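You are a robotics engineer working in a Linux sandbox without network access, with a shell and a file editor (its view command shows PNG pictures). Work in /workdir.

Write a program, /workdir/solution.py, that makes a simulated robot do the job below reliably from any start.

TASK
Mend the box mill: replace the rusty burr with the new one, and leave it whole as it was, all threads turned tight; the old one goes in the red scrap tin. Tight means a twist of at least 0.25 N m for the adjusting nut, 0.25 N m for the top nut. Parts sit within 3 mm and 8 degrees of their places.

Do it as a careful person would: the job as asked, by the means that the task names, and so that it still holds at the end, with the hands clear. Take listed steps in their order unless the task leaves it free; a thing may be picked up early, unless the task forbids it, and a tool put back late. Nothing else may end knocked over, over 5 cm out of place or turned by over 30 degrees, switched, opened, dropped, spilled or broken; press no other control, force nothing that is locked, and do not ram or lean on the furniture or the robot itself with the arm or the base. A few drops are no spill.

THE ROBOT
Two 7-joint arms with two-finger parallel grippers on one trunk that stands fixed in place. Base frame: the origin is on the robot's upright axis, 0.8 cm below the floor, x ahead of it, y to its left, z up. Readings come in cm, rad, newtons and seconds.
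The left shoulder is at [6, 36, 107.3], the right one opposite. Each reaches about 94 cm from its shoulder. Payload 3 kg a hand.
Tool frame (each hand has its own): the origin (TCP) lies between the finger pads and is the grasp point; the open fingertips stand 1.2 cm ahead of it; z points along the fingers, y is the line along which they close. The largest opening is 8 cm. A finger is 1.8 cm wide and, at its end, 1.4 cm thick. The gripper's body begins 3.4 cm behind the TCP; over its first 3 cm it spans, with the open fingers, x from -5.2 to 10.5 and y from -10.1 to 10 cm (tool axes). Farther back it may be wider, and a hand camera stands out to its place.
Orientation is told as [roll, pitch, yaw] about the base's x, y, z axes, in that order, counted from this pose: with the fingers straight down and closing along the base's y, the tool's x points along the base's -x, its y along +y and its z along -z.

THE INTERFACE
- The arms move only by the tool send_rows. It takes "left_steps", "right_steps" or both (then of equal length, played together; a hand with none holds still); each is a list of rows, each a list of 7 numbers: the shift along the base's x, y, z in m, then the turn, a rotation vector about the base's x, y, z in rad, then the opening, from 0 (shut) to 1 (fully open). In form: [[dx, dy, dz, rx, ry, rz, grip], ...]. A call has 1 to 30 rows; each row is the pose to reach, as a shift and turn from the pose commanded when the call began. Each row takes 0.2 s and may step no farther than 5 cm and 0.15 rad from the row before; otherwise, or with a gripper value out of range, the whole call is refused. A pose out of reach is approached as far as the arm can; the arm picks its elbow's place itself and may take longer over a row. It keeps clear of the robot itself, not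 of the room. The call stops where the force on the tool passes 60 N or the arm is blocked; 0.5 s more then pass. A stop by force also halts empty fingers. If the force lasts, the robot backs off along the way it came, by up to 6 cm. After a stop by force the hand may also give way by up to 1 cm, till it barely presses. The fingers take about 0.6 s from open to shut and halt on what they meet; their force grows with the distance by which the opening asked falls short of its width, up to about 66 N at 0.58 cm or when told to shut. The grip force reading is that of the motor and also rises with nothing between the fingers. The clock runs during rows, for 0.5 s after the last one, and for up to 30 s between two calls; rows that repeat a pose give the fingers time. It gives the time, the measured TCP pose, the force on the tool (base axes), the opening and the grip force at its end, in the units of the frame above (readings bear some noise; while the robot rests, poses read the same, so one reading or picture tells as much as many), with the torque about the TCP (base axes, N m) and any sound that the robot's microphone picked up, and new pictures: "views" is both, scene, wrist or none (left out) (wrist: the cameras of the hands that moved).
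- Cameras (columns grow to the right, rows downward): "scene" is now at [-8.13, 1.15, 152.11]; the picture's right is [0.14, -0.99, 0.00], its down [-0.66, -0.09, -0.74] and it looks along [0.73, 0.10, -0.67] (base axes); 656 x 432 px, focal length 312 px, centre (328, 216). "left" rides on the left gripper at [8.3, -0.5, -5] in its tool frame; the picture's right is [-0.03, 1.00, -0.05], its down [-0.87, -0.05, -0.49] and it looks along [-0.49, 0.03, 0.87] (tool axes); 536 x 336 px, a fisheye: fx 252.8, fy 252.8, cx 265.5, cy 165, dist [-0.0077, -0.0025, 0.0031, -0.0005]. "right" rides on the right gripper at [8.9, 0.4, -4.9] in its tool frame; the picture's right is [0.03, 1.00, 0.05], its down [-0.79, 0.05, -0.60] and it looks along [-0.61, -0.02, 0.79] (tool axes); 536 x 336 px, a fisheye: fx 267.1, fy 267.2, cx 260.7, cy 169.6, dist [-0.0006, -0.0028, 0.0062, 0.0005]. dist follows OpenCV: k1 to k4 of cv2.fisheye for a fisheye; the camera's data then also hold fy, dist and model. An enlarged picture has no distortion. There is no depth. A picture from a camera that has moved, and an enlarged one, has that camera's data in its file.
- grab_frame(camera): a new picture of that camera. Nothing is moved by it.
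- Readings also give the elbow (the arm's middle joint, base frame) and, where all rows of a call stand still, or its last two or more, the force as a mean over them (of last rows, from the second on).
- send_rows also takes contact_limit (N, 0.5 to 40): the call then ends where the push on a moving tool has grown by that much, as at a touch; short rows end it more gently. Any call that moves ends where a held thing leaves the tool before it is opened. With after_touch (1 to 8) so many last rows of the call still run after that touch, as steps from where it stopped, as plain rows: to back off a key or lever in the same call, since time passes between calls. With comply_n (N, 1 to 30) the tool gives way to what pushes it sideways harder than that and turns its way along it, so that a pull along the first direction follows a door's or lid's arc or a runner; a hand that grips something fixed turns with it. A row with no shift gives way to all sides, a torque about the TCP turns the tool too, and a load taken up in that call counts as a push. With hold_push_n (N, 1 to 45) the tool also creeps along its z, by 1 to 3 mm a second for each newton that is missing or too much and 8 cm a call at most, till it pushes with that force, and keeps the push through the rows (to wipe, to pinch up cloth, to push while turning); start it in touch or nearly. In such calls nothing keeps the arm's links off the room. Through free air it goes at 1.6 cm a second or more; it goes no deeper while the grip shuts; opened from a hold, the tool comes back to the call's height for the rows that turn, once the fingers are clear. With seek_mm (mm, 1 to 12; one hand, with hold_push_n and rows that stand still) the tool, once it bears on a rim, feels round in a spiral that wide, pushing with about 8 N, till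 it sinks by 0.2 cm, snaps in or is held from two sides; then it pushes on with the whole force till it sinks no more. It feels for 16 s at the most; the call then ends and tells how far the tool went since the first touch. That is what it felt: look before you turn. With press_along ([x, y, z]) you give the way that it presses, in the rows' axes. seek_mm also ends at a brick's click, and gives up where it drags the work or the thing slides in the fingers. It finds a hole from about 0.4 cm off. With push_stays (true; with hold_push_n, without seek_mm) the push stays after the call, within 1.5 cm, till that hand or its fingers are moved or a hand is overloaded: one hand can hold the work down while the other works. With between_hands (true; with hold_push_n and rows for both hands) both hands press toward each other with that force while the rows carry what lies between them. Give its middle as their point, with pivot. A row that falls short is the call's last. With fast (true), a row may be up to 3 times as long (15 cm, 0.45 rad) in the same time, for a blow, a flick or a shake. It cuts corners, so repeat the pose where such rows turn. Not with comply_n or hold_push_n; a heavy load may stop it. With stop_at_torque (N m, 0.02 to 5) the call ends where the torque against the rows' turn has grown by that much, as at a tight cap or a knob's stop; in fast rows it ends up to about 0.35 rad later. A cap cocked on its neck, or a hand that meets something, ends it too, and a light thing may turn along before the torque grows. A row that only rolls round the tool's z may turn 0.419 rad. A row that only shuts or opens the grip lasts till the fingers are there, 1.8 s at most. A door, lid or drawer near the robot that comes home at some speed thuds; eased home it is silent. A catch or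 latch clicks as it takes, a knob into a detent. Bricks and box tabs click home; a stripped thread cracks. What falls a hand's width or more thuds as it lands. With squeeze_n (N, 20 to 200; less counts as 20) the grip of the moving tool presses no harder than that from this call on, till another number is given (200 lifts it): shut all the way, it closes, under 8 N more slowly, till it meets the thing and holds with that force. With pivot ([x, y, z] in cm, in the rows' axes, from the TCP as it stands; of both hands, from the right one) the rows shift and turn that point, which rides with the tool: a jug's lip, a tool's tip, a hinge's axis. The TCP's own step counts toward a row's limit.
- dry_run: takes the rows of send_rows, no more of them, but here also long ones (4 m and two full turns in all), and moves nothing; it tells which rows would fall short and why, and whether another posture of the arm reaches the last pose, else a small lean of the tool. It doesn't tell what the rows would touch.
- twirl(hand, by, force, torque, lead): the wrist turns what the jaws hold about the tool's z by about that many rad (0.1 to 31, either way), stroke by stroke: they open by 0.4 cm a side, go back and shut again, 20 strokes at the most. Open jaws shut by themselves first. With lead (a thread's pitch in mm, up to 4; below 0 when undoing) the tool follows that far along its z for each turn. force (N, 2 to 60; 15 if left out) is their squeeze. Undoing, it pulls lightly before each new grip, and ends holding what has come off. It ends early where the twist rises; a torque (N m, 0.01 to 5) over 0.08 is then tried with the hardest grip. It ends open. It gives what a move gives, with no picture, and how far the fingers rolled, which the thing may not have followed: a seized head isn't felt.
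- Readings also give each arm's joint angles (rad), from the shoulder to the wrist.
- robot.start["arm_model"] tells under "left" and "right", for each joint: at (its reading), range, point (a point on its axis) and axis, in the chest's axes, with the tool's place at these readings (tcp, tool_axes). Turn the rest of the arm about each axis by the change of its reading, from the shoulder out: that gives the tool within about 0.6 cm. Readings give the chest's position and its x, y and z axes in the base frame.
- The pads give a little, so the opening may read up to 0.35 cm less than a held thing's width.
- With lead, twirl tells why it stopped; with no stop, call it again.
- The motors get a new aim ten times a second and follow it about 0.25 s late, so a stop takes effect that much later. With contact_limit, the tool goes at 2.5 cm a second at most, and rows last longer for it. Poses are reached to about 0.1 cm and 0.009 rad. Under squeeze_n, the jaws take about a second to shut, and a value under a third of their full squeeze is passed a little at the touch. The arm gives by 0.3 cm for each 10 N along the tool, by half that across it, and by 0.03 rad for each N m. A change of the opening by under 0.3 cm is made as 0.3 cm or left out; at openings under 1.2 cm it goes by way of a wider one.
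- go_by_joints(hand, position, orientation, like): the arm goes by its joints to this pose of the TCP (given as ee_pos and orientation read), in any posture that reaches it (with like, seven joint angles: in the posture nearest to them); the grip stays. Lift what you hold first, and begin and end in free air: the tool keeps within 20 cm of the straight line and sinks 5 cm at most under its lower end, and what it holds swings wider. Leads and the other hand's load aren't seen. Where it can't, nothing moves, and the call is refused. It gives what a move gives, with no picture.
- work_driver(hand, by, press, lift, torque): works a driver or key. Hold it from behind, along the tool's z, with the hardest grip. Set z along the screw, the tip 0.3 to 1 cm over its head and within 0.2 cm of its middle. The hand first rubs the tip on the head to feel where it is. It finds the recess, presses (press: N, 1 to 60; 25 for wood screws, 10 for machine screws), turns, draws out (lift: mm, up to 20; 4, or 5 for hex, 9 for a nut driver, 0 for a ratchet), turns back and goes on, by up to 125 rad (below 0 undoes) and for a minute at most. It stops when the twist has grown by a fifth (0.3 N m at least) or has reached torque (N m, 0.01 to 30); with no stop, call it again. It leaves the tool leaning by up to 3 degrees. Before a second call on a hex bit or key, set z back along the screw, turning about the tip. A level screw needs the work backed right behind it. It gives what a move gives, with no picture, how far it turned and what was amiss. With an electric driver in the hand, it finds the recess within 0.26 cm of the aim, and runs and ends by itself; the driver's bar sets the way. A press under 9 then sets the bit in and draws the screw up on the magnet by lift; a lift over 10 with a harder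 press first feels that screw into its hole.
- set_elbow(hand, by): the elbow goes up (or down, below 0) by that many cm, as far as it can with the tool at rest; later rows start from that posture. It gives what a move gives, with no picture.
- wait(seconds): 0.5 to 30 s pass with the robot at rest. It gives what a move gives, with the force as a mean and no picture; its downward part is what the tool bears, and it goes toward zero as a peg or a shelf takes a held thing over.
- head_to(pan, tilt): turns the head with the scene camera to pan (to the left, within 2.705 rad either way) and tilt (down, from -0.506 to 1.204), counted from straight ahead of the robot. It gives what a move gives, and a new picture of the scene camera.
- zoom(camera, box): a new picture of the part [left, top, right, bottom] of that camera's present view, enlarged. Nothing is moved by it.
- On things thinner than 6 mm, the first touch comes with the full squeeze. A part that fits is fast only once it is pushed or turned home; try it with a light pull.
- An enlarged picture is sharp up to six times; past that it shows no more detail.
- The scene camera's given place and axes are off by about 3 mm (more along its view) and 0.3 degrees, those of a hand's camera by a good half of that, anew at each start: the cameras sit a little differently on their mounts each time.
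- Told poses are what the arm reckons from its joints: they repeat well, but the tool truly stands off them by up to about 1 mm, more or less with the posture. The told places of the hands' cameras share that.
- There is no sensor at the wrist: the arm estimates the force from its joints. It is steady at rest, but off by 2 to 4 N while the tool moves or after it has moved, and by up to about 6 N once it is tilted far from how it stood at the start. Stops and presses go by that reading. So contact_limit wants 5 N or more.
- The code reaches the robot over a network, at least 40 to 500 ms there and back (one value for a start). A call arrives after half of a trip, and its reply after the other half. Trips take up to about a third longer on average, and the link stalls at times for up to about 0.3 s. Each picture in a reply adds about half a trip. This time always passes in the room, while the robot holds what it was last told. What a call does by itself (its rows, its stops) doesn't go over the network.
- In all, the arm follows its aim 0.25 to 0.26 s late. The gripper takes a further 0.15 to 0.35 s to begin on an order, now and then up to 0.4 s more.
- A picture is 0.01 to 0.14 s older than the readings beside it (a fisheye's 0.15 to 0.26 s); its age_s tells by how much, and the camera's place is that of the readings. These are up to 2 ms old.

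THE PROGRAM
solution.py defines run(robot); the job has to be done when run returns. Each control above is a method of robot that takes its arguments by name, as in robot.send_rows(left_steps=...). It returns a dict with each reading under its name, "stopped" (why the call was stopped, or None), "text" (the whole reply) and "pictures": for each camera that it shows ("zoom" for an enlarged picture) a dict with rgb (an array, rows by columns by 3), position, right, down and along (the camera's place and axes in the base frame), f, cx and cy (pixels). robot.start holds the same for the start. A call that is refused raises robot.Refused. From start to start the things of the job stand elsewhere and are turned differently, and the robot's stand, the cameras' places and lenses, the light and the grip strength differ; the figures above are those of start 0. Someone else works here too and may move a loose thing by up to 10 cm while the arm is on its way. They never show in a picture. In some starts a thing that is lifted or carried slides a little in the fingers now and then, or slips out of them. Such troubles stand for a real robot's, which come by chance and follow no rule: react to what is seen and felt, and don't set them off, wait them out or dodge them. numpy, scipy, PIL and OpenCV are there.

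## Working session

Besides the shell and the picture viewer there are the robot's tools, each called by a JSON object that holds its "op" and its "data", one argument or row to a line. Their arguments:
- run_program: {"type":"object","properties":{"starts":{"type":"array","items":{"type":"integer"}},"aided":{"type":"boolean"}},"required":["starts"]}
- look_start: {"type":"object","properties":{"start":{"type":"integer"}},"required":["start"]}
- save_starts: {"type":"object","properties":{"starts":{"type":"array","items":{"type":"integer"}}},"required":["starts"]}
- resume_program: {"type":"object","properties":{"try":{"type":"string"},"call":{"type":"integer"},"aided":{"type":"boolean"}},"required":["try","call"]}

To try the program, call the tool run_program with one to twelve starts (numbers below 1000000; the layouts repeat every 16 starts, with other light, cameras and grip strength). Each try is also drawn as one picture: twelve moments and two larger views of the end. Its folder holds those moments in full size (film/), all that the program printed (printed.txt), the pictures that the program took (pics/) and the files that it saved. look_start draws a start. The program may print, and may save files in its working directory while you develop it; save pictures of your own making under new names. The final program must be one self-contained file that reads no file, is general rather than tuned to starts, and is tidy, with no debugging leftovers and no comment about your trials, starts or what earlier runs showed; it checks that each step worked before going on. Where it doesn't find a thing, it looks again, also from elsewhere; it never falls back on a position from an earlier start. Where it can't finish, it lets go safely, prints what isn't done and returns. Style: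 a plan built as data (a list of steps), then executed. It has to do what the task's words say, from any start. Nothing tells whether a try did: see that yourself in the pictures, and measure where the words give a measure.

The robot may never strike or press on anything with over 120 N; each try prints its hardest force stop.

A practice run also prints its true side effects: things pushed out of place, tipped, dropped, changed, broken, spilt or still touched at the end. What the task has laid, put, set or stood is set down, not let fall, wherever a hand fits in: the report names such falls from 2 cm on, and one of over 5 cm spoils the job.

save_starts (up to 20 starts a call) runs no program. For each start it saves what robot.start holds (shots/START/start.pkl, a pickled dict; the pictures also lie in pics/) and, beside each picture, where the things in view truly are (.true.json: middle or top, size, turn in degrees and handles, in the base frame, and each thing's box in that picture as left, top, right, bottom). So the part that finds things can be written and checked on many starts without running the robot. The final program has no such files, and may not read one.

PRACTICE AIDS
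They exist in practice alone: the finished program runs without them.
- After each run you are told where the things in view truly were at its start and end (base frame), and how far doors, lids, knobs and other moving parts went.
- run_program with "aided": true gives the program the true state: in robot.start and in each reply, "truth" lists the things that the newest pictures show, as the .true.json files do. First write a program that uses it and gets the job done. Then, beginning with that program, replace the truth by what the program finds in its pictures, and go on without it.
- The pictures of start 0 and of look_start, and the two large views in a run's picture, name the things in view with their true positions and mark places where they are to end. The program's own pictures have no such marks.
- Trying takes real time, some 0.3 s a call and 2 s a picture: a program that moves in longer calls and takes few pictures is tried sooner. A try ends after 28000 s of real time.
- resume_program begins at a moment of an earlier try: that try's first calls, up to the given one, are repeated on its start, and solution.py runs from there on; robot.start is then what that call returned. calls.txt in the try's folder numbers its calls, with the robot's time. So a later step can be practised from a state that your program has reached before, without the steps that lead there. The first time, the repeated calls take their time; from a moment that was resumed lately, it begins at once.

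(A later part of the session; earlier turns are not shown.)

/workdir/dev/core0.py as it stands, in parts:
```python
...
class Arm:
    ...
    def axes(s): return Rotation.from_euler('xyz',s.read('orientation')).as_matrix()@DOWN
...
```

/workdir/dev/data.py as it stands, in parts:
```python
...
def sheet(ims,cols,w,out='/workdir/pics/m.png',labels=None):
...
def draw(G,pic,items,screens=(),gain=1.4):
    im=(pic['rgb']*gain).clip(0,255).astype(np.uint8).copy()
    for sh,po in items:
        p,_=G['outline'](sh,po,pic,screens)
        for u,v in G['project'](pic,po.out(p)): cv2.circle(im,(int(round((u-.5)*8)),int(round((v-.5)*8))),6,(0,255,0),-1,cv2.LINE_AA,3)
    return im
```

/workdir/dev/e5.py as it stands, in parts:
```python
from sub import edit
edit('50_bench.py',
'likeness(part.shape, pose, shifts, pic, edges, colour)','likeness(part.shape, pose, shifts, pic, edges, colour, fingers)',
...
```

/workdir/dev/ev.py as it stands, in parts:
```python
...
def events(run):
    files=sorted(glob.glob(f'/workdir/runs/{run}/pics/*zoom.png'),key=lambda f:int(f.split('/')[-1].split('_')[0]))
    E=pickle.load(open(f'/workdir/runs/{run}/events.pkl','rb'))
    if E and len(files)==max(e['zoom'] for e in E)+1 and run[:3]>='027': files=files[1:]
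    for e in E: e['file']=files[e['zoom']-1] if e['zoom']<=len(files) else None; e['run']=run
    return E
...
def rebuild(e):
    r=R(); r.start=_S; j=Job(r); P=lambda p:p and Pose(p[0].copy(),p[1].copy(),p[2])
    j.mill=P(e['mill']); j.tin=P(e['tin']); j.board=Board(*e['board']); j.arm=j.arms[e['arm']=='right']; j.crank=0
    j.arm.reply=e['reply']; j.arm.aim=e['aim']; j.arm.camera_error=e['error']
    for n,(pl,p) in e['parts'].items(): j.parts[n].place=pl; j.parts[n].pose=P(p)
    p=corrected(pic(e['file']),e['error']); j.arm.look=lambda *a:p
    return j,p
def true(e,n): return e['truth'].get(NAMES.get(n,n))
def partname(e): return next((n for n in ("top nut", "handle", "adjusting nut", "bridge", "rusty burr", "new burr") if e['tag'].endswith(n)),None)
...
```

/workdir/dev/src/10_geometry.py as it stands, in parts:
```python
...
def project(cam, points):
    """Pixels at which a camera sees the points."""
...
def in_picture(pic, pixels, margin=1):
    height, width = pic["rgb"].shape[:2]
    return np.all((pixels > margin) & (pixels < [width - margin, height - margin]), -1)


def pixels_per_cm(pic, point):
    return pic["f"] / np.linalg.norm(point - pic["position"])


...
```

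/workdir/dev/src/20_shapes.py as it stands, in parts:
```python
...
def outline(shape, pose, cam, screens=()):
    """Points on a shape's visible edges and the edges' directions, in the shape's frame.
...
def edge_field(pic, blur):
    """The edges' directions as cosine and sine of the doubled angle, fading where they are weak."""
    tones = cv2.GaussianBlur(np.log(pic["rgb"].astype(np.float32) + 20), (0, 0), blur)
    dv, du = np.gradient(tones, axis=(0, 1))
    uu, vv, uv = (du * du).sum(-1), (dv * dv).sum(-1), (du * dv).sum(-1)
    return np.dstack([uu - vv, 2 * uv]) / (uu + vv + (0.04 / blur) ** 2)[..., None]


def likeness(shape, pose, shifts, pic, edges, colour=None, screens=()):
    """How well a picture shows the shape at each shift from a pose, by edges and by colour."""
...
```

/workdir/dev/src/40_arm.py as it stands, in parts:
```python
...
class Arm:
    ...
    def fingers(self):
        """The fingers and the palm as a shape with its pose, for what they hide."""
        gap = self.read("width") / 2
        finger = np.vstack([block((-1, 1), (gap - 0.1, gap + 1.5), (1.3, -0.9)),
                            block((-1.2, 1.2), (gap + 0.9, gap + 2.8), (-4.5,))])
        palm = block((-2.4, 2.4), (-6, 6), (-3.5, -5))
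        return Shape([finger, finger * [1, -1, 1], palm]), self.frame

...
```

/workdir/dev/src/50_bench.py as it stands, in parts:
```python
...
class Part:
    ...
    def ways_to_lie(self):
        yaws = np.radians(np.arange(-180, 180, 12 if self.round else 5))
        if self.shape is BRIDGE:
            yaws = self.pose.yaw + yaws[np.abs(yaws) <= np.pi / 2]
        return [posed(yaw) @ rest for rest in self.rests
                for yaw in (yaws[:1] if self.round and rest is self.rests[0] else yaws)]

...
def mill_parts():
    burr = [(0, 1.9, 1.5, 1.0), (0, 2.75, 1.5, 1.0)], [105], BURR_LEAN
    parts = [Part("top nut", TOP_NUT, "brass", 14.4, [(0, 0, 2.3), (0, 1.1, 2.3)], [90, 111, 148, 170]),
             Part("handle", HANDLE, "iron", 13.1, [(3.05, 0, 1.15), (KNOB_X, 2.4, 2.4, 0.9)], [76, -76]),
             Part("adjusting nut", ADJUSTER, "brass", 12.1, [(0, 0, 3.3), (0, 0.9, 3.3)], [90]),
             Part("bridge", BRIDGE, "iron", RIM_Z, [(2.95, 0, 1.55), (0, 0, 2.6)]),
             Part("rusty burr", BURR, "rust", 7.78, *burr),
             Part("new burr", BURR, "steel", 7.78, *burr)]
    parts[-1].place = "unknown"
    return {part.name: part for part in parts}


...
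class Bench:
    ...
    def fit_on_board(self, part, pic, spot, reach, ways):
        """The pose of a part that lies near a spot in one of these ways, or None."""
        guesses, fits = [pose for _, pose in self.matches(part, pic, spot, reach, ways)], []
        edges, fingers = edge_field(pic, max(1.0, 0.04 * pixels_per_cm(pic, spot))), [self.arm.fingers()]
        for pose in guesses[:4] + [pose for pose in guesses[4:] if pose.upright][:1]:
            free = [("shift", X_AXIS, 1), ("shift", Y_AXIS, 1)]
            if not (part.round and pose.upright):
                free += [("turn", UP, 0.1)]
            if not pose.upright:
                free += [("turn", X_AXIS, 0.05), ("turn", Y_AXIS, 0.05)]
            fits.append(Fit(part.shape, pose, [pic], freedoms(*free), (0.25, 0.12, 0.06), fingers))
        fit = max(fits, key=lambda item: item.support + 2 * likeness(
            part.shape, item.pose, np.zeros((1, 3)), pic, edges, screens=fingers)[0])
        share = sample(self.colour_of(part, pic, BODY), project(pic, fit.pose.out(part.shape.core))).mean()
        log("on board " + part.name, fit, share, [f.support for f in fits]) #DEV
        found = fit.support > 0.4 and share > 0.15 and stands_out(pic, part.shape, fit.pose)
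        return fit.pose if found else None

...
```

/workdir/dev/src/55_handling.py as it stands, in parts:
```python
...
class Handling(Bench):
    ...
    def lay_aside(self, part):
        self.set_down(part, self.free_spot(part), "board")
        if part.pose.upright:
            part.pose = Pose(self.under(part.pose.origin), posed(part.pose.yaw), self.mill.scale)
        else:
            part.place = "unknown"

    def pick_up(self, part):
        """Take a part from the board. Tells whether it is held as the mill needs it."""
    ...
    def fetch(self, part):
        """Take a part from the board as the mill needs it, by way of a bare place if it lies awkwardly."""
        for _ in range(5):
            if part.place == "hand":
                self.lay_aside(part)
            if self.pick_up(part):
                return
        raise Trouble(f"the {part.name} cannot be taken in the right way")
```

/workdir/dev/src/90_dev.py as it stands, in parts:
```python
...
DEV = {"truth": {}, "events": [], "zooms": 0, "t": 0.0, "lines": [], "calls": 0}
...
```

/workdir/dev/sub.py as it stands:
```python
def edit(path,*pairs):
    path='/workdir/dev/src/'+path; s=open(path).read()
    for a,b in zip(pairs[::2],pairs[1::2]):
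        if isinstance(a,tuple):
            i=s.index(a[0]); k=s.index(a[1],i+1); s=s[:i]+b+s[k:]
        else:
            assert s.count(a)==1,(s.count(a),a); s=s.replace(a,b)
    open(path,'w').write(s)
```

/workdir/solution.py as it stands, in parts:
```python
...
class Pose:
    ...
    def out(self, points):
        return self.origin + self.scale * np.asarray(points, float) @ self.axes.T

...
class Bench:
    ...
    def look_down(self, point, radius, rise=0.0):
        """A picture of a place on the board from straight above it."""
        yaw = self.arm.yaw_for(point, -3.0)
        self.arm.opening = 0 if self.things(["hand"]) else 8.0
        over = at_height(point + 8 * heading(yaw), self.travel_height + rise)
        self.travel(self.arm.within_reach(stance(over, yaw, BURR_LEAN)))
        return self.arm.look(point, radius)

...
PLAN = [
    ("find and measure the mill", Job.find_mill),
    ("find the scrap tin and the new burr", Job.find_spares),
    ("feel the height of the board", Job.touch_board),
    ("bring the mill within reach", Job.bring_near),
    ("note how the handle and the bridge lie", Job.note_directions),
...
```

```bash
cd /workdir; grep -v '^    ' runs/032_start8/log.txt | cut -c1-190 | head -44
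```

```text
[430 t1019 z0] == put on the top nut | 
[433 t1028 z1] spots | [ 0.83 71.65 11.32]
[435 t1031 z2] on board top nut sup 0.79 yaw -10.2 tilt 149.4 err [ 0.01 -0.01  0.05] true yaw 53.0 tilt 148 | 0.92 [0.72 0.79 0.73 0.62 0.26]
[435 t1031 z2] grasp top nut true [71.7, 11.3, 78.2] [76.6, 79.9] tilt 148 | -0.27 [0.   1.04 2.08 0.72] 2.75 0.72
[438 t1042 z3] on board top nut sup 0.81 yaw -9.4 tilt 149.6 err [-0.04  0.03  0.05] true yaw 53.0 tilt 148 | 0.81 [0.81]
[448 t1075 z3] set down top nut true [77.1, -21.5, 78.3] [76.6, 80.0] tilt 129 | 0.05
[452 t1086 z4] spots | [  0.88  78.4  -21.38] [  0.36  69.5  -11.5 ] [  0.32  69.59 -27.27]
[454 t1090 z5] on board top nut sup 0.63 yaw -180.0 tilt 0.0 err [ 0.24 -0.06 -0.01] true yaw -107.0 tilt 180 | 1.0 [0.63 0.6  0.59 0.67]
[454 t1090 z5] grasp top nut true [78.1, -21.3, 78.2] [77.2, 79.2] tilt 180 | 4.68 [0.   0.   2.3  0.72] 3.14 0.0
[457 t1104 z6] on board top nut sup 0.48 yaw -180.0 tilt 0.0 err [ 0.5  -0.08 -0.01] true yaw -107.0 tilt 180 | 0.58 [0.48]
[464 t1117 z7] mill sup 0.67 yaw -68.5 tilt 0.0 err [-0.   -0.01 -0.01] true yaw -69.0 tilt 0 | 0.88
[466 t1120 z8] in hand top nut sup 0.80 yaw -112.6 tilt 0.4 err [0.12 0.32 0.36] true yaw -44.0 tilt 180 | [ 0.19 -0.   -0.34] 0.02 0.0
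[469 t1125 z8] entry top nut true [68.3, -4.0, 92.7] [91.7, 93.7] tilt 180 | 0.68
[472 t1128 z9] mill sup 0.67 yaw -68.2 tilt 0.0 err [-0.01  0.02 -0.01] true yaw -69.0 tilt 0 | 0.91
[474 t1130 z10] in hand top nut sup 0.82 yaw -112.6 tilt 0.5 err [0.09 0.29 0.36] true yaw -44.0 tilt 180 | [ 0.19  0.   -0.28] 0.02 0.0
[477 t1135 z10] entry top nut true [68.4, -3.8, 92.7] [91.7, 93.7] tilt 180 | 0.98
[482 t1152 z11] mill sup 0.68 yaw -68.0 tilt 0.0 err [ 0.02  0.01 -0.01] true yaw -69.0 tilt 0 | 0.88
[484 t1154 z12] in hand top nut sup 0.76 yaw -112.5 tilt 0.1 err [0.1  0.23 0.35] true yaw -44.0 tilt 180 | [ 0.07  0.01 -0.1 ] 0.01 0.0
[486 t1158 z12] entry top nut true [68.4, -3.8, 92.7] [91.7, 93.7] tilt 180 | 1.06
[488 t1176 z12] TROUBLE the top nut does not go down the spindle / put on the top nut true [67.8, -3.7, 93.2] [92.2, 94.2] tilt 180 | 
[489 t1178 z12] == put on the top nut | 
[494 t1190 z12] set down top nut true [61.5, -19.1, 78.2] [77.2, 79.2] tilt 179 | 0.37
[496 t1194 z12] grasp top nut true [61.5, -19.1, 78.2] [77.2, 79.2] tilt 180 | 5.0 [0.   0.   2.3  0.72] 3.14 0.0
[499 t1201 z13] on board top nut sup 0.45 yaw -123.0 tilt 0.0 err [ 0.21  0.39 -0.01] true yaw -55.0 tilt 180 | 0.58 [0.45]
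[506 t1214 z14] mill sup 0.60 yaw -68.1 tilt 0.0 err [ 0.03  0.02 -0.01] true yaw -69.0 tilt 0 | 0.88
[508 t1216 z15] in hand top nut sup 0.80 yaw -112.5 tilt 0.2 err [0.18 0.32 0.38] true yaw -44.0 tilt 180 | [ 0.13  0.   -0.34] 0.07 0.0
[511 t1222 z15] entry top nut true [68.3, -3.9, 92.7] [91.7, 93.7] tilt 180 | 0.7
[514 t1224 z16] mill sup 0.67 yaw -68.3 tilt 0.0 err [ 0.03  0.04 -0.01] true yaw -69.0 tilt 0 | 0.89
[516 t1227 z17] in hand top nut sup 0.53 yaw -112.5 tilt 0.2 err [0.19 0.37 0.31] true yaw -44.0 tilt 180 | [ 0.07  0.   -0.29] 0.1 0.0
[519 t1232 z17] entry top nut true [68.4, -3.8, 92.7] [91.7, 93.7] tilt 180 | 0.98
[524 t1246 z18] mill sup 0.67 yaw -68.2 tilt 0.0 err [ 0.05 -0.04 -0.01] true yaw -69.0 tilt 0 | 0.9
[526 t1249 z19] in hand top nut sup 0.78 yaw -112.5 tilt 0.4 err [0.05 0.18 0.39] true yaw -44.0 tilt 180 | [ 0.19  0.   -0.11] 0.1 0.0
[528 t1252 z19] entry top nut true [68.5, -3.6, 92.7] [91.7, 93.7] tilt 180 | 1.08
[530 t1270 z19] TROUBLE the top nut does not go down the spindle / put on the top nut true [68.5, -3.8, 93.2] [92.2, 94.2] tilt 179 | 
[531 t1272 z19] == put on the top nut | 
[536 t1285 z19] set down top nut true [61.5, -19.0, 78.2] [77.2, 79.2] tilt 180 | 0.41
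[538 t1288 z19] grasp top nut true [61.5, -19.0, 78.2] [77.2, 79.2] tilt 180 | 5.0 [0.   0.   2.3  0.72] 3.14 0.0
[541 t1296 z20] on board top nut sup 0.61 yaw -122.4 tilt 0.0 err [ 0.41  0.34 -0.01] true yaw -54.0 tilt 180 | 0.52 [0.61]
[548 t1308 z21] mill sup 0.54 yaw -67.9 tilt 0.0 err [ 0.06 -0.04 -0.01] true yaw -69.0 tilt 0 | 0.87
[550 t1311 z22] in hand top nut sup 0.84 yaw -112.6 tilt 0.5 err [0.11 0.16 0.41] true yaw -45.0 tilt 179 | [ 0.31  0.   -0.41] 0.05 0.0
[553 t1316 z22] entry top nut true [68.4, -3.9, 92.7] [91.7, 93.7] tilt 179 | 0.69
[556 t1318 z23] mill sup 0.66 yaw -68.3 tilt 0.0 err [ 0.05 -0.06 -0.01] true yaw -69.0 tilt 0 | 0.89
[558 t1321 z24] in hand top nut sup 0.76 yaw -112.6 tilt 0.5 err [0.14 0.26 0.35] true yaw -45.0 tilt 179 | [ 0.19  0.   -0.29] 0.02 0.0
[561 t1326 z24] entry top nut true [68.5, -3.8, 92.7] [91.7, 93.7] tilt 179 | 0.99
```

View /workdir/runs/032_start8/film.png

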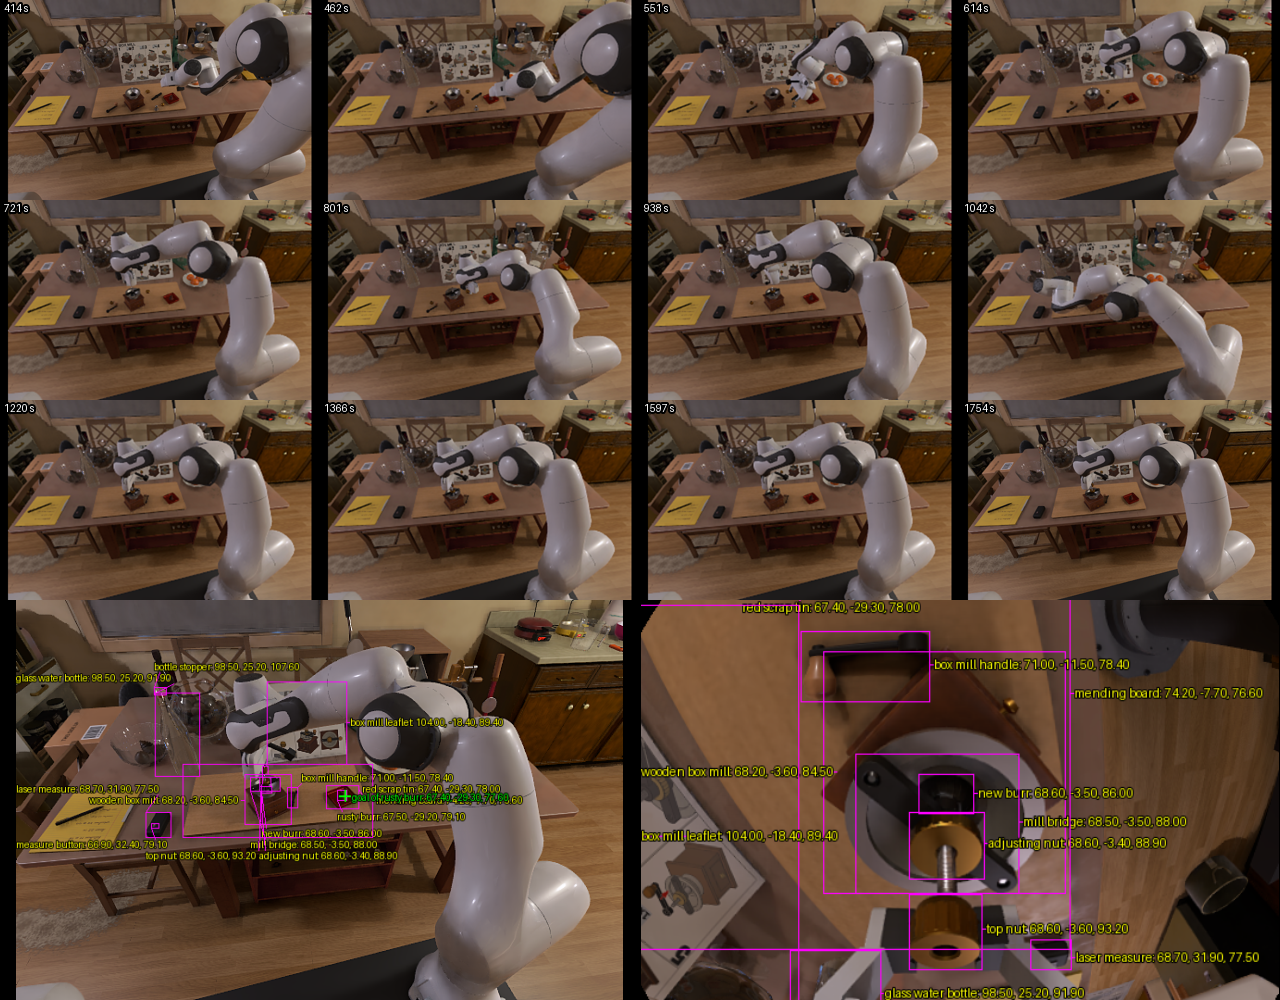

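```bash
cd /workdir/dev; python3 - <<'E'
from sub import edit
edit('50_bench.py','[90, 111, 148, 170])','[90, 111, 148, 179])')
edit('55_handling.py','''                self.lay_aside(part)
            if self.pick_up(part):''','''                self.lay_aside(part)
                part.place = "unknown"
            if self.pick_up(part):''')
from ev import *
E=events('032_start8'); last=None
for e in E:
    c=true(e,'handle')['centre']
    if last is None or np.linalg.norm(np.subtract(c,last))>1: print(e['call'],c)
    last=c
L=[e for e in E if e['tag'].startswith('on board top')][2:6]; ims=[]
for e in L:
    j,p=rebuild(e); DEV['job']=j; DEV['truth']=e['truth']; part=j.parts['top nut']
    for W in (part.ways_to_lie()[:1],part.ways_to_lie()[-30:],part.ways_to_lie()):
        pose=j.fit_on_board(part,p,np.array(true(e,'top nut')['centre']),2.4,W); print(DEV['lines'][-1][:170],pose and likeness(part.shape,pose,np.zeros((1,3)),p,edge_field(p,max(1.0,0.04*pixels_per_cm(p,pose.origin))),None,[j.arm.fingers()]))
    ims.append(draw(globals(),p,[(part.shape,pose)] if pose else []))
sheet(ims,4,350)
E
```

```text
430 [71.0, -11.6, 78.4]
[0 t0 z0] on board top nut sup 0.65 yaw -180.0 tilt 0.0 err [ 0.23 -0.06 -0.01] true yaw -107.0 tilt 180 | 1.0 [0.65] [0.85]
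[0 t0 z0] on board top nut sup 0.75 yaw 72.3 tilt 178.7 err [ 0.11 -0.11 -0.01] true yaw -107.0 tilt 180 | 1.0 [0.73 0.7  0.72 0.75] [0.73]
[0 t0 z0] on board top nut sup 0.65 yaw -180.0 tilt 0.0 err [ 0.23 -0.06 -0.01] true yaw -107.0 tilt 180 | 1.0 [0.65 0.73 0.7  0.72] [0.85]
[0 t0 z0] on board top nut sup 0.51 yaw -180.0 tilt 0.0 err [ 0.51 -0.09 -0.01] true yaw -107.0 tilt 180 | 0.58 [0.51] [0.66]
[0 t0 z0] on board top nut sup 0.80 yaw 47.8 tilt 178.2 err [ 0.14 -0.05 -0.01] true yaw -107.0 tilt 180 | 1.0 [0.8  0.78 0.8  0.8 ] [0.71]
[0 t0 z0] on board top nut sup 0.79 yaw -96.2 tilt 89.3 err [ 0.03 -0.03  0.11] true yaw -107.0 tilt 180 | 1.0 [0.83 0.79 0.8  0.78 0.51] [0.81]
[0 t0 z0] on board top nut sup 0.41 yaw -180.0 tilt 0.0 err [ 0.21  0.38 -0.01] true yaw -55.0 tilt 180 | 0.68 [0.41] [0.5]
[0 t0 z0] on board top nut sup 0.77 yaw -24.3 tilt 179.1 err [ 0.01  0.06 -0.01] true yaw -55.0 tilt 180 | 0.88 [0.71 0.72 0.65 0.77] [0.76]
[0 t0 z0] on board top nut sup 0.71 yaw -0.3 tilt 179.0 err [ 0.03  0.05 -0.01] true yaw -55.0 tilt 180 | 0.89 [0.71 0.72 0.73 0.65 0.41] [0.78]
[0 t0 z0] on board top nut sup 0.38 yaw -180.0 tilt 0.0 err [ 0.32  0.35 -0.01] true yaw -54.0 tilt 180 | 0.53 [0.38] None
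[0 t0 z0] on board top nut sup 0.74 yaw -36.3 tilt 179.2 err [ 0.08  0.04 -0.01] true yaw -54.0 tilt 180 | 0.74 [0.74 0.7  0.76 0.65] [0.77]
[0 t0 z0] on board top nut sup 0.74 yaw -36.3 tilt 179.2 err [ 0.08  0.04 -0.01] true yaw -54.0 tilt 180 | 0.74 [0.72 0.74 0.74 0.7  0.38] [0.77]
```

View /workdir/pics/m.png

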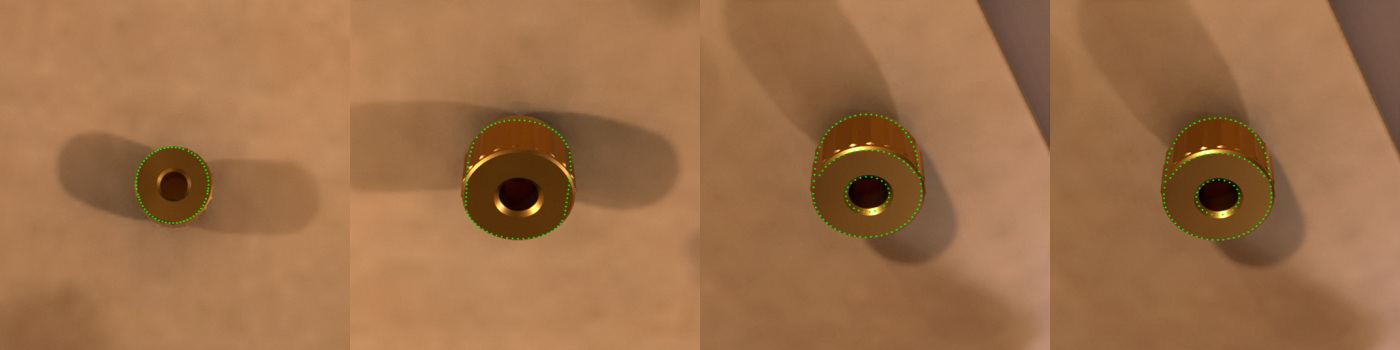

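```bash
cd /workdir/dev; python3 - <<'E'
from sub import edit
edit('50_bench.py','''        fit = max(fits, key=lambda item: item.support + 2 * likeness(
            part.shape, item.pose, np.zeros((1, 3)), pic, edges, screens=fingers)[0])
''','''
        def merit(fit):
            along = likeness(part.shape, fit.pose, np.zeros((1, 3)), pic, edges, screens=fingers)[0]
            return (fit.support + 2 * along) * np.cbrt(len(outline(part.shape, fit.pose, pic, fingers)[0]))

        fit = max(fits, key=merit)
''','''        for pose in guesses[:4] + [pose for pose in guesses[4:] if pose.upright][:1]:
''','''        best_of_each_tilt = {round(pose.axes[2, 2], 1): pose for pose in guesses[::-1]}
        for pose in dict.fromkeys([*guesses[:3], *best_of_each_tilt.values()]):
''')
E
cat > t_up.py <<'E'
from ev import *
from multiprocessing import Pool
def one(a):
    run,k=a; e=events(run)[k]; n=partname(e); t=true(e,n); j,p=rebuild(e); DEV['job']=j; DEV['truth']=e['truth']; part=j.parts[n]; c=np.array(t['centre'])
    if not 70<c[2]<j.board.middle[2]+3 or not in_picture(p,project(p,c),60): return
    pose=j.fit_on_board(part,p,c+[.4,-.3,0],1.2,part.ways_to_lie())
    return n,t['tilt'],run[:3]+run[9:],round(e['aim'][2]-c[2]),pose and round(np.degrees(np.arccos(pose.axes[2,2].clip(-1,1))))
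runs=[os.path.basename(r) for r in sorted(glob.glob('../runs/02[14689]*')+glob.glob('../runs/03*'))]
jobs=[(r,k) for r in runs for k,e in enumerate(events(r)) if e['tag'].startswith(('on board','close')) and e['tag'].endswith(('nut','burr'))]
O=sorted(filter(None,Pool(2).map(one,jobs)),key=lambda o:(o[0],o[1],o[3])); print(len(O))
for o in O:
    if o[4] is None or abs(o[4]-o[1])>10: print(*o)
E
time python3 t_up.py
```

```text
195
adjusting nut 90 02112 21 None
adjusting nut 90 02112 21 None
adjusting nut 90 02112 21 None
new burr 0 02112 9 None
new burr 0 02115 9 None
new burr 0 02115 9 None
new burr 0 02115 9 None
new burr 0 02115 9 None
new burr 0 02112 20 None
new burr 0 02112 20 None
new burr 0 02112 20 None
top nut 0 0248 7 89
top nut 0 0263 7 179
top nut 0 0289 7 178
top nut 0 0318 7 89
top nut 0 0244 8 90
top nut 0 02612 8 179
top nut 0 0269 8 179
real	1m2.774s
user	1m43.914s
sys	0m2.634s
```

```bash
cd /workdir; cp -r dev/src dev/src_033; cat dev/src/*.py > solution.py; cat >> solution.py <<'E'

def peek(job):
    part = job.parts["top nut"]; middle = part.pose.out(part.middle)
    job.fit_on_board(part, job.look_down(middle, part.radius + 3.5), middle + [0.5, 0.4, 0], 2.4, part.ways_to_lie())
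def twist(job):
    job.first_yaw += 0.28
PLAN.insert(6, ("peek", peek))
PLAN.insert(-3, ("twist", twist))
E
```

```text
(no output)
```

{"op": "run_program", "data": {
  "starts": [1,6,11,13,16,20],
  "aided": true
}}

```text
start 1: the program ran to its end; ended at 841 s after 341 calls; force stops 0; side effects: none; picture: runs/033_start1/film.png
truly, at the start (base frame, cm): wooden box mill middle [69.7, -14.3, 85.9], turned -102.0 degrees; new burr middle [63.3, -26.2, 79.5], turned -147.0 degrees; mill bridge middle [70.2, -14.4, 89.8], turned -102.0 degrees; box mill handle middle [69.4, -18.2, 93.3], turned -102.0 degrees; adjusting nut middle [70.2, -14.4, 90.8], turned -102.0 degrees; top nut middle [70.2, -14.4, 93.7], turned 132.0 degrees; rusty burr middle [70.2, -14.4, 87.6], turned -102.0 degrees; red scrap tin top [67.3, -36.7, 78.2], turned -94.0 degrees; measure button middle [79.6, 26.6, 79.4], slid to -0.0 (shut 0.0, open 0.3); red scrap tin middle [67.3, -36.7, 78.7], turned 176.0 degrees; laser measure middle [81.3, 26.6, 77.9], turned 0.0 degrees; mending board middle [76.6, -12.1, 77.2], turned -103.0 degrees
truly, at the end (base frame, cm): wooden box mill middle [69.9, -14.3, 85.9], turned -86.0 degrees; new burr middle [70.4, -14.3, 87.6], turned -142.0 degrees; mill bridge middle [70.4, -14.2, 89.8], turned -87.0 degrees; box mill handle middle [70.8, -18.0, 93.4], turned -84.0 degrees; adjusting nut middle [70.4, -14.3, 90.8], turned -129.0 degrees; top nut middle [70.4, -14.3, 93.7], turned -73.0 degrees; rusty burr middle [67.4, -36.7, 79.9], turned -144.0 degrees; red scrap tin top [67.3, -36.7, 78.2], turned -94.0 degrees
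truly, parts that move: measure button slides from 0 (shut) to 3 (open) mm: -0 at the start, -0 to -0 on the way, -0 at the end
The adjusting nut took a twist of 0.83 N m.
The top nut took a twist of 0.61 N m.
The mill is mended.
t 841 calls 341 zooms 55 real 1657 cpu 50

start 6: the program ran to its end; ended at 904 s after 373 calls; force stops 0; side effects: none; picture: runs/033_start6/film.png
truly, at the start (base frame, cm): wooden box mill middle [70.7, 16.8, 86.2], turned -108.0 degrees; new burr middle [68.3, 5.1, 79.8], turned -134.0 degrees; mill bridge middle [71.2, 16.7, 90.1], turned -108.0 degrees; box mill handle middle [70.0, 13.1, 93.7], turned -108.0 degrees; adjusting nut middle [71.2, 16.7, 91.1], turned -108.0 degrees; top nut middle [71.2, 16.7, 93.9], turned -108.0 degrees; rusty burr middle [71.2, 16.7, 87.9], turned -108.0 degrees; red scrap tin top [68.9, -13.9, 78.5], turned -108.0 degrees; measure button middle [70.5, 50.0, 80.0], slid to -0.0 (shut 0.0, open 0.3); laser measure middle [72.3, 49.3, 78.4], turned -19.0 degrees; red scrap tin middle [68.9, -13.9, 78.9], turned 162.0 degrees; mending board middle [76.5, 9.8, 77.5], turned -94.0 degrees
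truly, at the end (base frame, cm): wooden box mill middle [70.9, 16.9, 86.2], turned -93.0 degrees; new burr middle [71.4, 16.9, 87.9], turned 155.0 degrees; mill bridge middle [71.4, 16.9, 90.1], turned -92.0 degrees; box mill handle middle [71.4, 13.1, 93.7], turned -90.0 degrees; adjusting nut middle [71.4, 16.9, 91.1], turned -45.0 degrees; top nut middle [71.4, 16.9, 93.9], turned 171.0 degrees; rusty burr middle [69.0, -13.9, 80.2], turned -130.0 degrees; red scrap tin top [69.0, -13.9, 78.5], turned -108.0 degrees
truly, parts that move: measure button slides from 0 (shut) to 3 (open) mm: -0 at the start, -0 to -0 on the way, -0 at the end
The adjusting nut took a twist of 0.59 N m.
The top nut took a twist of 0.65 N m.
The mill is mended.
t 904 calls 373 zooms 57 real 1957 cpu 45

start 11: the program ran to its end; ended at 991 s after 376 calls; force stops 0; side effects: none; picture: runs/033_start11/film.png
truly, at the start (base frame, cm): wooden box mill middle [73.9, 21.8, 85.7], turned -88.0 degrees; new burr middle [62.4, 22.1, 79.1], turned 133.0 degrees; mill bridge middle [74.3, 21.8, 89.9], turned -88.0 degrees; box mill handle middle [74.4, 17.8, 93.6], turned -88.0 degrees; adjusting nut middle [74.3, 21.8, 90.9], turned -88.0 degrees; top nut middle [74.3, 21.8, 93.9], turned -88.0 degrees; rusty burr middle [74.3, 21.8, 87.5], turned -88.0 degrees; red scrap tin top [72.1, 0.4, 77.7], turned 170.0 degrees; measure button middle [56.8, 63.4, 78.9], slid to -0.0 (shut 0.0, open 0.3); mending board middle [73.3, 25.3, 76.7], turned -89.0 degrees; laser measure middle [58.5, 63.8, 77.4], turned 16.0 degrees; wire bail middle [93.7, 59.9, 106.5], turned to 0.0 degrees (shut 0.0, open 115.0)
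truly, at the end (base frame, cm): wooden box mill middle [74.1, 21.7, 85.7], turned -59.0 degrees; new burr middle [74.5, 21.9, 87.5], turned 138.0 degrees; mill bridge middle [74.6, 21.9, 89.9], turned -60.0 degrees; box mill handle middle [76.8, 18.7, 93.6], turned -56.0 degrees; adjusting nut middle [74.5, 21.9, 90.9], turned 176.0 degrees; top nut middle [74.5, 21.9, 93.9], turned 32.0 degrees; rusty burr middle [72.2, 0.5, 79.5], turned -93.0 degrees; red scrap tin top [72.2, 0.4, 77.7], turned 170.0 degrees; measure button middle [56.8, 63.4, 78.9], slid to -0.0 (shut 0.0, open 0.3); laser measure middle [58.5, 63.8, 77.4], turned 16.0 degrees
truly, parts that move: measure button slides from 0 (shut) to 3 (open) mm: -0 at the start, -0 to -0 on the way, -0 at the end; wire bail turns from 0 (shut) to 115 (open) degrees: 0 at the start, 0 to 0 on the way, 0 at the end
The adjusting nut took a twist of 0.58 N m.
The top nut took a twist of 0.65 N m.
The mill is mended.
t 991 calls 376 zooms 56 real 2155 cpu 45

start 13: the program ran to its end; ended at 863 s after 369 calls; force stops 0; side effects: none; picture: runs/033_start13/film.png
truly, at the start (base frame, cm): wooden box mill middle [70.6, 1.8, 83.9], turned -115.0 degrees; new burr middle [57.1, -9.0, 78.1], turned 2.0 degrees; mill bridge middle [70.9, 1.7, 87.5], turned -115.0 degrees; box mill handle middle [69.5, -1.5, 90.7], turned -115.0 degrees; adjusting nut middle [70.9, 1.7, 88.4], turned -115.0 degrees; top nut middle [70.9, 1.7, 90.9], turned -115.0 degrees; rusty burr middle [70.9, 1.7, 85.4], turned -115.0 degrees; red scrap tin top [61.7, -25.0, 77.0], turned 91.0 degrees; red scrap tin middle [61.7, -25.0, 77.4], turned 1.0 degrees; measure button middle [62.3, 38.1, 78.2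], slid to -0.0 (shut 0.0, open 0.3); laser measure middle [64.0, 37.8, 76.8], turned -10.0 degrees; mending board middle [69.6, -4.2, 76.1], turned -93.0 degrees; bottle stopper middle [94.1, 32.2, 104.7], turned 30.0 degrees; wire bail middle [94.1, 32.2, 104.2], turned to 0.0 degrees (shut 0.0, open 115.0)
truly, at the end (base frame, cm): wooden box mill middle [70.6, 2.0, 83.9], turned -99.0 degrees; new burr middle [71.0, 1.9, 85.4], turned 11.0 degrees; mill bridge middle [71.0, 2.0, 87.5], turned -99.0 degrees; box mill handle middle [70.7, -1.5, 90.7], turned -97.0 degrees; adjusting nut middle [71.0, 1.9, 88.4], turned -59.0 degrees; top nut middle [71.0, 1.9, 90.9], turned 22.0 degrees; rusty burr middle [61.7, -24.8, 78.5], turned -136.0 degrees; red scrap tin top [61.7, -24.9, 77.0], turned 91.0 degrees; measure button middle [62.3, 38.1, 78.2], slid to -0.0 (shut 0.0, open 0.3)
truly, parts that move: measure button slides from 0 (shut) to 3 (open) mm: -0 at the start, -0 to -0 on the way, -0 at the end; wire bail turns from 0 (shut) to 115 (open) degrees: 0 at the start, 0 to 0 on the way, 0 at the end
The adjusting nut took a twist of 0.57 N m.
The top nut took a twist of 0.60 N m.
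The mill is mended.
t 863 calls 369 zooms 55 real 1914 cpu 44

start 16: the program ran to its end; ended at 622 s after 240 calls; force stops 0; side effects: none; picture: runs/033_start16/film.png
truly, at the start (base frame, cm): wooden box mill middle [63.5, 18.1, 86.3], turned -88.0 degrees; new burr middle [58.8, 7.3, 79.8], turned 25.0 degrees; mill bridge middle [64.0, 18.1, 90.5], turned -88.0 degrees; box mill handle middle [64.1, 14.0, 93.8], turned -87.0 degrees; adjusting nut middle [64.0, 18.1, 91.5], turned -88.0 degrees; top nut middle [64.0, 18.1, 94.8], turned 163.0 degrees; rusty burr middle [64.0, 18.1, 88.1], turned -88.0 degrees; red scrap tin top [65.9, -10.7, 78.4], turned 123.0 degrees; bottle stopper middle [84.0, 48.1, 106.7], turned 66.0 degrees; wire bail middle [84.0, 48.1, 106.1], turned to 0.0 degrees (shut 0.0, open 115.0); red scrap tin middle [65.9, -10.7, 78.8], turned 33.0 degrees; measure button middle [47.8, 52.8, 79.8], slid to -0.0 (shut 0.0, open 0.3); glass water bottle middle [84.0, 48.1, 91.8], turned 66.0 degrees; laser measure middle [49.3, 54.0, 78.2], turned 38.0 degrees; mending board middle [67.6, 15.8, 77.4], turned -78.0 degrees
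truly, at the end (base frame, cm): wooden box mill middle [63.5, 18.1, 86.3], turned -88.0 degrees; new burr middle [58.8, 7.3, 79.8], turned 25.0 degrees; mill bridge middle [69.3, 2.4, 78.5], turned -85.0 degrees; box mill handle middle [60.6, 32.1, 80.1], turned -92.0 degrees; adjusting nut middle [64.5, 39.8, 78.5], turned 105.0 degrees; top nut middle [62.3, -0.5, 79.1], turned -3.0 degrees; rusty burr middle [65.9, -10.7, 80.2], turned -96.0 degrees; red scrap tin top [65.9, -10.7, 78.4], turned 123.0 degrees; measure button middle [48.3, 52.7, 79.8], slid to -0.0 (shut 0.0, open 0.3); laser measure middle [49.8, 53.9, 78.2], turned 38.0 degrees
truly, parts that move: wire bail turns from 0 (shut) to 115 (open) degrees: 0 at the start, 0 to 0 on the way, 0 at the end; measure button slides from 0 (shut) to 3 (open) mm: -0 at the start, -0 to -0 on the way, -0 at the end
put in the new burr: the hand met something over the new burr
put in the new burr: the hand met something over the new burr
put in the new burr: the hand met something over the new burr
put in the new burr: the hand met something over the new burr
put in the new burr: the hand met something over the new burr
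put in the new burr: the hand met something over the new burr
put in the new burr: the hand met something over the new burr
Not done: put in the new burr; put on the bridge; put on the adjusting nut; tighten the adjusting nut; put on the handle; point the handle as it was; put on the top nut; tighten the top nut; twist; see that the mill stands as it did; see that the rusty burr is still in the tin; let go and take the hand away
t 622 calls 240 zooms 42 real 1159 cpu 34

start 20: the program ran to its end; ended at 907 s after 380 calls; force stops 0; side effects: none; picture: runs/033_start20/film.png
truly, at the start (base frame, cm): wooden box mill middle [75.0, 10.6, 83.6], turned -84.0 degrees; new burr middle [61.5, -8.6, 77.9], turned 19.0 degrees; mill bridge middle [75.4, 10.6, 87.1], turned -84.0 degrees; box mill handle middle [75.7, 7.2, 90.3], turned -84.0 degrees; adjusting nut middle [75.4, 10.6, 88.0], turned -84.0 degrees; top nut middle [75.4, 10.6, 90.5], turned -84.0 degrees; rusty burr middle [75.4, 10.6, 85.1], turned -84.0 degrees; red scrap tin top [68.2, -18.1, 76.8], turned -4.0 degrees; red scrap tin middle [68.2, -18.1, 77.2], turned -94.0 degrees; measure button middle [70.7, 47.5, 78.1], slid to -0.0 (shut 0.0, open 0.3); laser measure middle [72.4, 47.9, 76.5], turned 12.0 degrees; mending board middle [78.0, 7.5, 75.8], turned -99.0 degrees
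truly, at the end (base frame, cm): wooden box mill middle [75.1, 10.0, 83.6], turned -67.0 degrees; new burr middle [75.4, 10.2, 85.1], turned 66.0 degrees; mill bridge middle [75.5, 10.2, 87.1], turned -67.0 degrees; box mill handle middle [76.8, 7.1, 90.3], turned -65.0 degrees; adjusting nut middle [75.5, 10.2, 88.0], turned -58.0 degrees; top nut middle [75.5, 10.2, 90.5], turned 38.0 degrees; rusty burr middle [68.3, -18.2, 78.3], turned -92.0 degrees; red scrap tin top [68.2, -18.2, 76.8], turned -4.0 degrees
truly, parts that move: measure button slides from 0 (shut) to 3 (open) mm: -0 at the start, -0 to -0 on the way, -0 at the end
take off the adjusting nut: the part slipped out of the fingers
The adjusting nut took a twist of 0.55 N m.
put on the top nut: the fingers did not close on the top nut
The top nut took a twist of 0.52 N m.
The mill is mended.
t 907 calls 380 zooms 60 real 1895 cpu 48
```

```bash
cd /workdir; grep -c leant runs/033*/log.txt; grep -h -A4 '== peek' runs/033*/log.txt | grep 'on board' | cut -c1-170; awk '/== put in the new burr/{f=1} f{print}' runs/033_start16/log.txt | head -16 | cut -c1-330; echo;  awk '/== twist/{f=1} f{print}' runs/033_start11/log.txt | grep -v '^    ' | cut -c1-200
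```

```text
runs/033_start1/log.txt:0
runs/033_start11/log.txt:0
runs/033_start13/log.txt:0
runs/033_start16/log.txt:0
runs/033_start20/log.txt:0
runs/033_start6/log.txt:0
[71 t182 z14] on board top nut sup 0.82 yaw -180.0 tilt 0.0 err [ 0.12 -0.04  0.02] true yaw -11.0 tilt 0 | 1.0 [0.82 0.54 0.56 0.59 0.45 0.73]
[75 t204 z14] on board top nut sup 0.85 yaw -180.0 tilt 0.0 err [0.02 0.06 0.01] true yaw -87.0 tilt 0 | 1.0 [0.85 0.6  0.5  0.51 0.42 0.58]
[74 t183 z14] on board top nut sup 0.97 yaw -180.0 tilt 0.0 err [ 0.04  0.13 -0.1 ] true yaw 2.0 tilt 0 | 1.0 [0.97 0.55 0.62 0.51 0.54 0.72]
[71 t183 z14] on board top nut sup 0.80 yaw -180.0 tilt 0.0 err [ 0.08 -0.09  0.01] true yaw -3.0 tilt 0 | 1.0 [0.8  0.6  0.49 0.47 0.46 0.66]
[74 t187 z14] on board top nut sup 1.00 yaw -180.0 tilt 0.0 err [0.08 0.06 0.11] true yaw 34.0 tilt 0 | 1.0 [1.   0.66 0.7  0.54 0.51 0.55]
[71 t186 z14] on board top nut sup 0.84 yaw -180.0 tilt 0.0 err [ 0.18 -0.12 -0.  ] true yaw -70.0 tilt 0 | 1.0 [0.84 0.54 0.63 0.48 0.48 0.77]
[154 t399 z25] == put in the new burr | 
[154 t399 z25] grasp new burr true [58.8, 7.3, 79.8] [78.0, 81.5] tilt 0 | 4.67 [0.   2.75 1.5  1.  ] 1.57 -0.35
    155 t404.8 n23 p[47.84, 53.0, 99.84] d[-0.07  0.02 -0.04] o[0.0, -0.351, -2.447] F[-0.9, -0.4, 0.0] Tz0.22 w7.99 q7 -2.915 e[ 13  39 139] {} 
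    156 t411.2 n29 p[47.87, 53.03, 85.33] d[-0.04  0.05 -0.09] o[0.0, -0.349, -2.447] F[0.8, -1.0, 0.4] Tz0.04 w7.99 q7 -2.985 e[ 21  42 136] {'contact_limit': 10} 
[157 t411 z26] on board new burr sup 0.15 yaw 132.5 tilt 100.2 err [-11.41  46.23  -1.51] true yaw 25.0 tilt 0 | 0.02 [0.15]
    158 t415.0 n14 p[44.24, 49.82, 106.9] d[-0.05  0.04  0.02] o[-0.003, 0.683, -2.623] F[0.3, -1.3, -1.1] Tz0.04 w7.99 q7 -2.679 e[ -6  30 137] {} 
[159 t415 z27] spots | [ 0.45 47.01 51.93]
    160 t417.1 n5 p[46.59, 50.36, 99.88] d[-0.05  0.02 -0.  ] o[-0.005, 0.681, -2.632] F[-0.7, -1.5, -0.4] Tz0.02 w7.99 q7 -2.546 e[  5  30 139] {} 
[161 t417 z28] on board new burr sup 0.58 yaw 129.5 tilt 101.2 err [-11.82  44.86  -1.57] true yaw 25.0 tilt 0 | 0.83 [0.58 0.38 0.57 0.25]
[161 t417 z28] grasp new burr true [58.8, 7.3, 79.8] [78.0, 81.5] tilt 0 | 4.77 [0.   2.75 1.5  1.  ] 1.57 -0.35
    162 t421.0 n10 p[47.86, 52.94, 99.89] d[-0.03  0.03  0.01] o[0.002, -0.351, -2.452] F[-1.2, 0.1, 0.4] Tz-0.03 w7.99 q7 -2.918 e[ 13  39 139] {} 
    163 t427.4 n29 p[47.83, 52.93, 85.37] d[-0.06  0.02 -0.05] o[0.002, -0.349, -2.452] F[-0.4, 0.3, -0.6] Tz0.16 w7.99 q7 -2.998 e[ 21  41 136] {'contact_limit': 10} 
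[164 t427 z29] on board new burr sup 0.16 yaw 132.3 tilt 101.0 err [-11.49  46.18  -1.54] true yaw 25.0 tilt 0 | 0.03 [0.16]
    165 t429.4 n2 p[47.82, 52.93, 85.39] d[-0.07  0.02 -0.03] o[0.002, -0.349, -2.452] F[-0.3, 0.3, -0.6] Tz0.16 w3.85 q7 -2.998 e[ 21  41 136] {'squeeze_n': 200} 
    166 t431.2 n6 p[47.86, 52.98, 82.42] d[-0.03  0.07  0.  ] o[0.003, -0.349, -2.452] F[-0.5, 0.8, 0.3] Tz0.11 w3.85 q7 -3.019 e[ 23  42 134] {'contact_limit': 7} 
    167 t432.9 n10 p[47.86, 53.02, 81.16] d[-0.03  0.11  2.74] o[0.002, -0.349, -2.452] F[-0.9, 0.0, 0.1] Tz0.0 w3.85 q7 -3.026 e[ 24  42 134] {'contact_limit': 7} STOP stopped in row 5 (left hand): the force on the tool changed by as much as was asked; the commanded pose now lies on the row's line, as far along as the tool got

[360 t954 z53] == twist | 
[360 t954 z53] == see that the mill stands as it did | 
[362 t957 z54] mill sup 0.57 yaw -88.3 tilt 0.0 err [-0.03  0.05 -0.01] true yaw -88.0 tilt 0 | 0.85
[371 t975 z55] mill sup 0.62 yaw -59.6 tilt 0.0 err [ 0.04 -0.08 -0.01] true yaw -59.0 tilt 0 | 0.88
[371 t975 z55] == see that the rusty burr is still in the tin | 
[373 t982 z56] tin true [72.2, 0.4, 78.1] [77.3, 79.0] tilt 0 | [72.2   0.5  77.29] [72.2   0.47 77.66]
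[373 t982 z56] == let go and take the hand away | 
```

```bash
cd /workdir; grep -v '^    ' runs/033_start16/log.txt | head -24 | cut -c1-220; grep leant runs/033_start16/log.txt | cut -c1-420 | head
```

```text
[0 t0 z0] == find and measure the mill | 
[17 t28 z7] == find the scrap tin and the new burr | 
[19 t33 z8] spots | [ 0.4  58.52  7.39] [  0.22  69.57 -11.73] [  0.26  64.24 -14.12] [ 0.3  65.53 -6.69] [  0.26  95.45 -18.22] [ 0.26 86.97 27.44] [  0.26  64.11 -13.8 ] [ 0.3  89.07 17.52] [ 0.45 46.19 50.77] [ 0.21 9
[21 t40 z9] on board new burr sup 0.55 yaw 129.9 tilt 100.5 err [-11.8   44.92  -1.59] true yaw 25.0 tilt 0 | 0.87 [0.55 0.32 0.28 0.22]
[21 t40 z9] == feel the height of the board | 
[27 t62 z9] == bring the mill within reach | 
[27 t62 z9] == note how the handle and the bridge lie | 
[29 t65 z10] mill sup 0.76 yaw -87.0 tilt 0.0 err [0.02 0.02 0.04] true yaw -88.0 tilt 0 | 0.84
[29 t65 z10] on mill handle sup 0.39 yaw -87.0 tilt 1.6 err [-0.02  0.11  0.33] true yaw -87.0 tilt 8 | 
[29 t65 z10] on mill handle sup 0.56 yaw -86.8 tilt 7.0 err [-0.01 -0.05 -0.14] true yaw -87.0 tilt 8 | 
[29 t65 z10] == take off the top nut | 
[31 t69 z11] mill sup 0.75 yaw -86.9 tilt 0.0 err [0.01 0.   0.04] true yaw -88.0 tilt 0 | 0.87
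[42 t86 z11] twists | [0.04 0.07 0.04 0.06 0.01 0.02 0.1 ] 5.93 66.3 2.48 [-176.  -87.]
[43 t86 z12] follow | -86.91 -88.0
[60 t156 z12] pull top nut true [63.9, 18.1, 95.8] [94.7, 97.0] tilt 0 | -2.5
[62 t157 z13] stands | 0.87
[66 t170 z13] set down top nut true [62.3, -0.5, 79.1] [78.0, 80.2] tilt 0 | -0.1
[68 t173 z13] == peek | 
[71 t183 z14] on board top nut sup 0.80 yaw -180.0 tilt 0.0 err [ 0.08 -0.09  0.01] true yaw -3.0 tilt 0 | 1.0 [0.8  0.6  0.49 0.47 0.46 0.66]
[71 t183 z14] == take off the handle | 
[73 t190 z15] mill sup 0.79 yaw -86.9 tilt 0.0 err [-0.02 -0.    0.04] true yaw -88.0 tilt 0 | 0.92
[73 t190 z15] on mill handle sup 0.47 yaw -85.8 tilt 1.2 err [-0.09  0.11  0.37] true yaw -85.0 tilt 8 | 
[73 t190 z15] on mill handle sup 0.58 yaw -85.2 tilt 7.1 err [-0.03 -0.07 -0.14] true yaw -85.0 tilt 8 | 
[79 t202 z16] stands | 0.81
```

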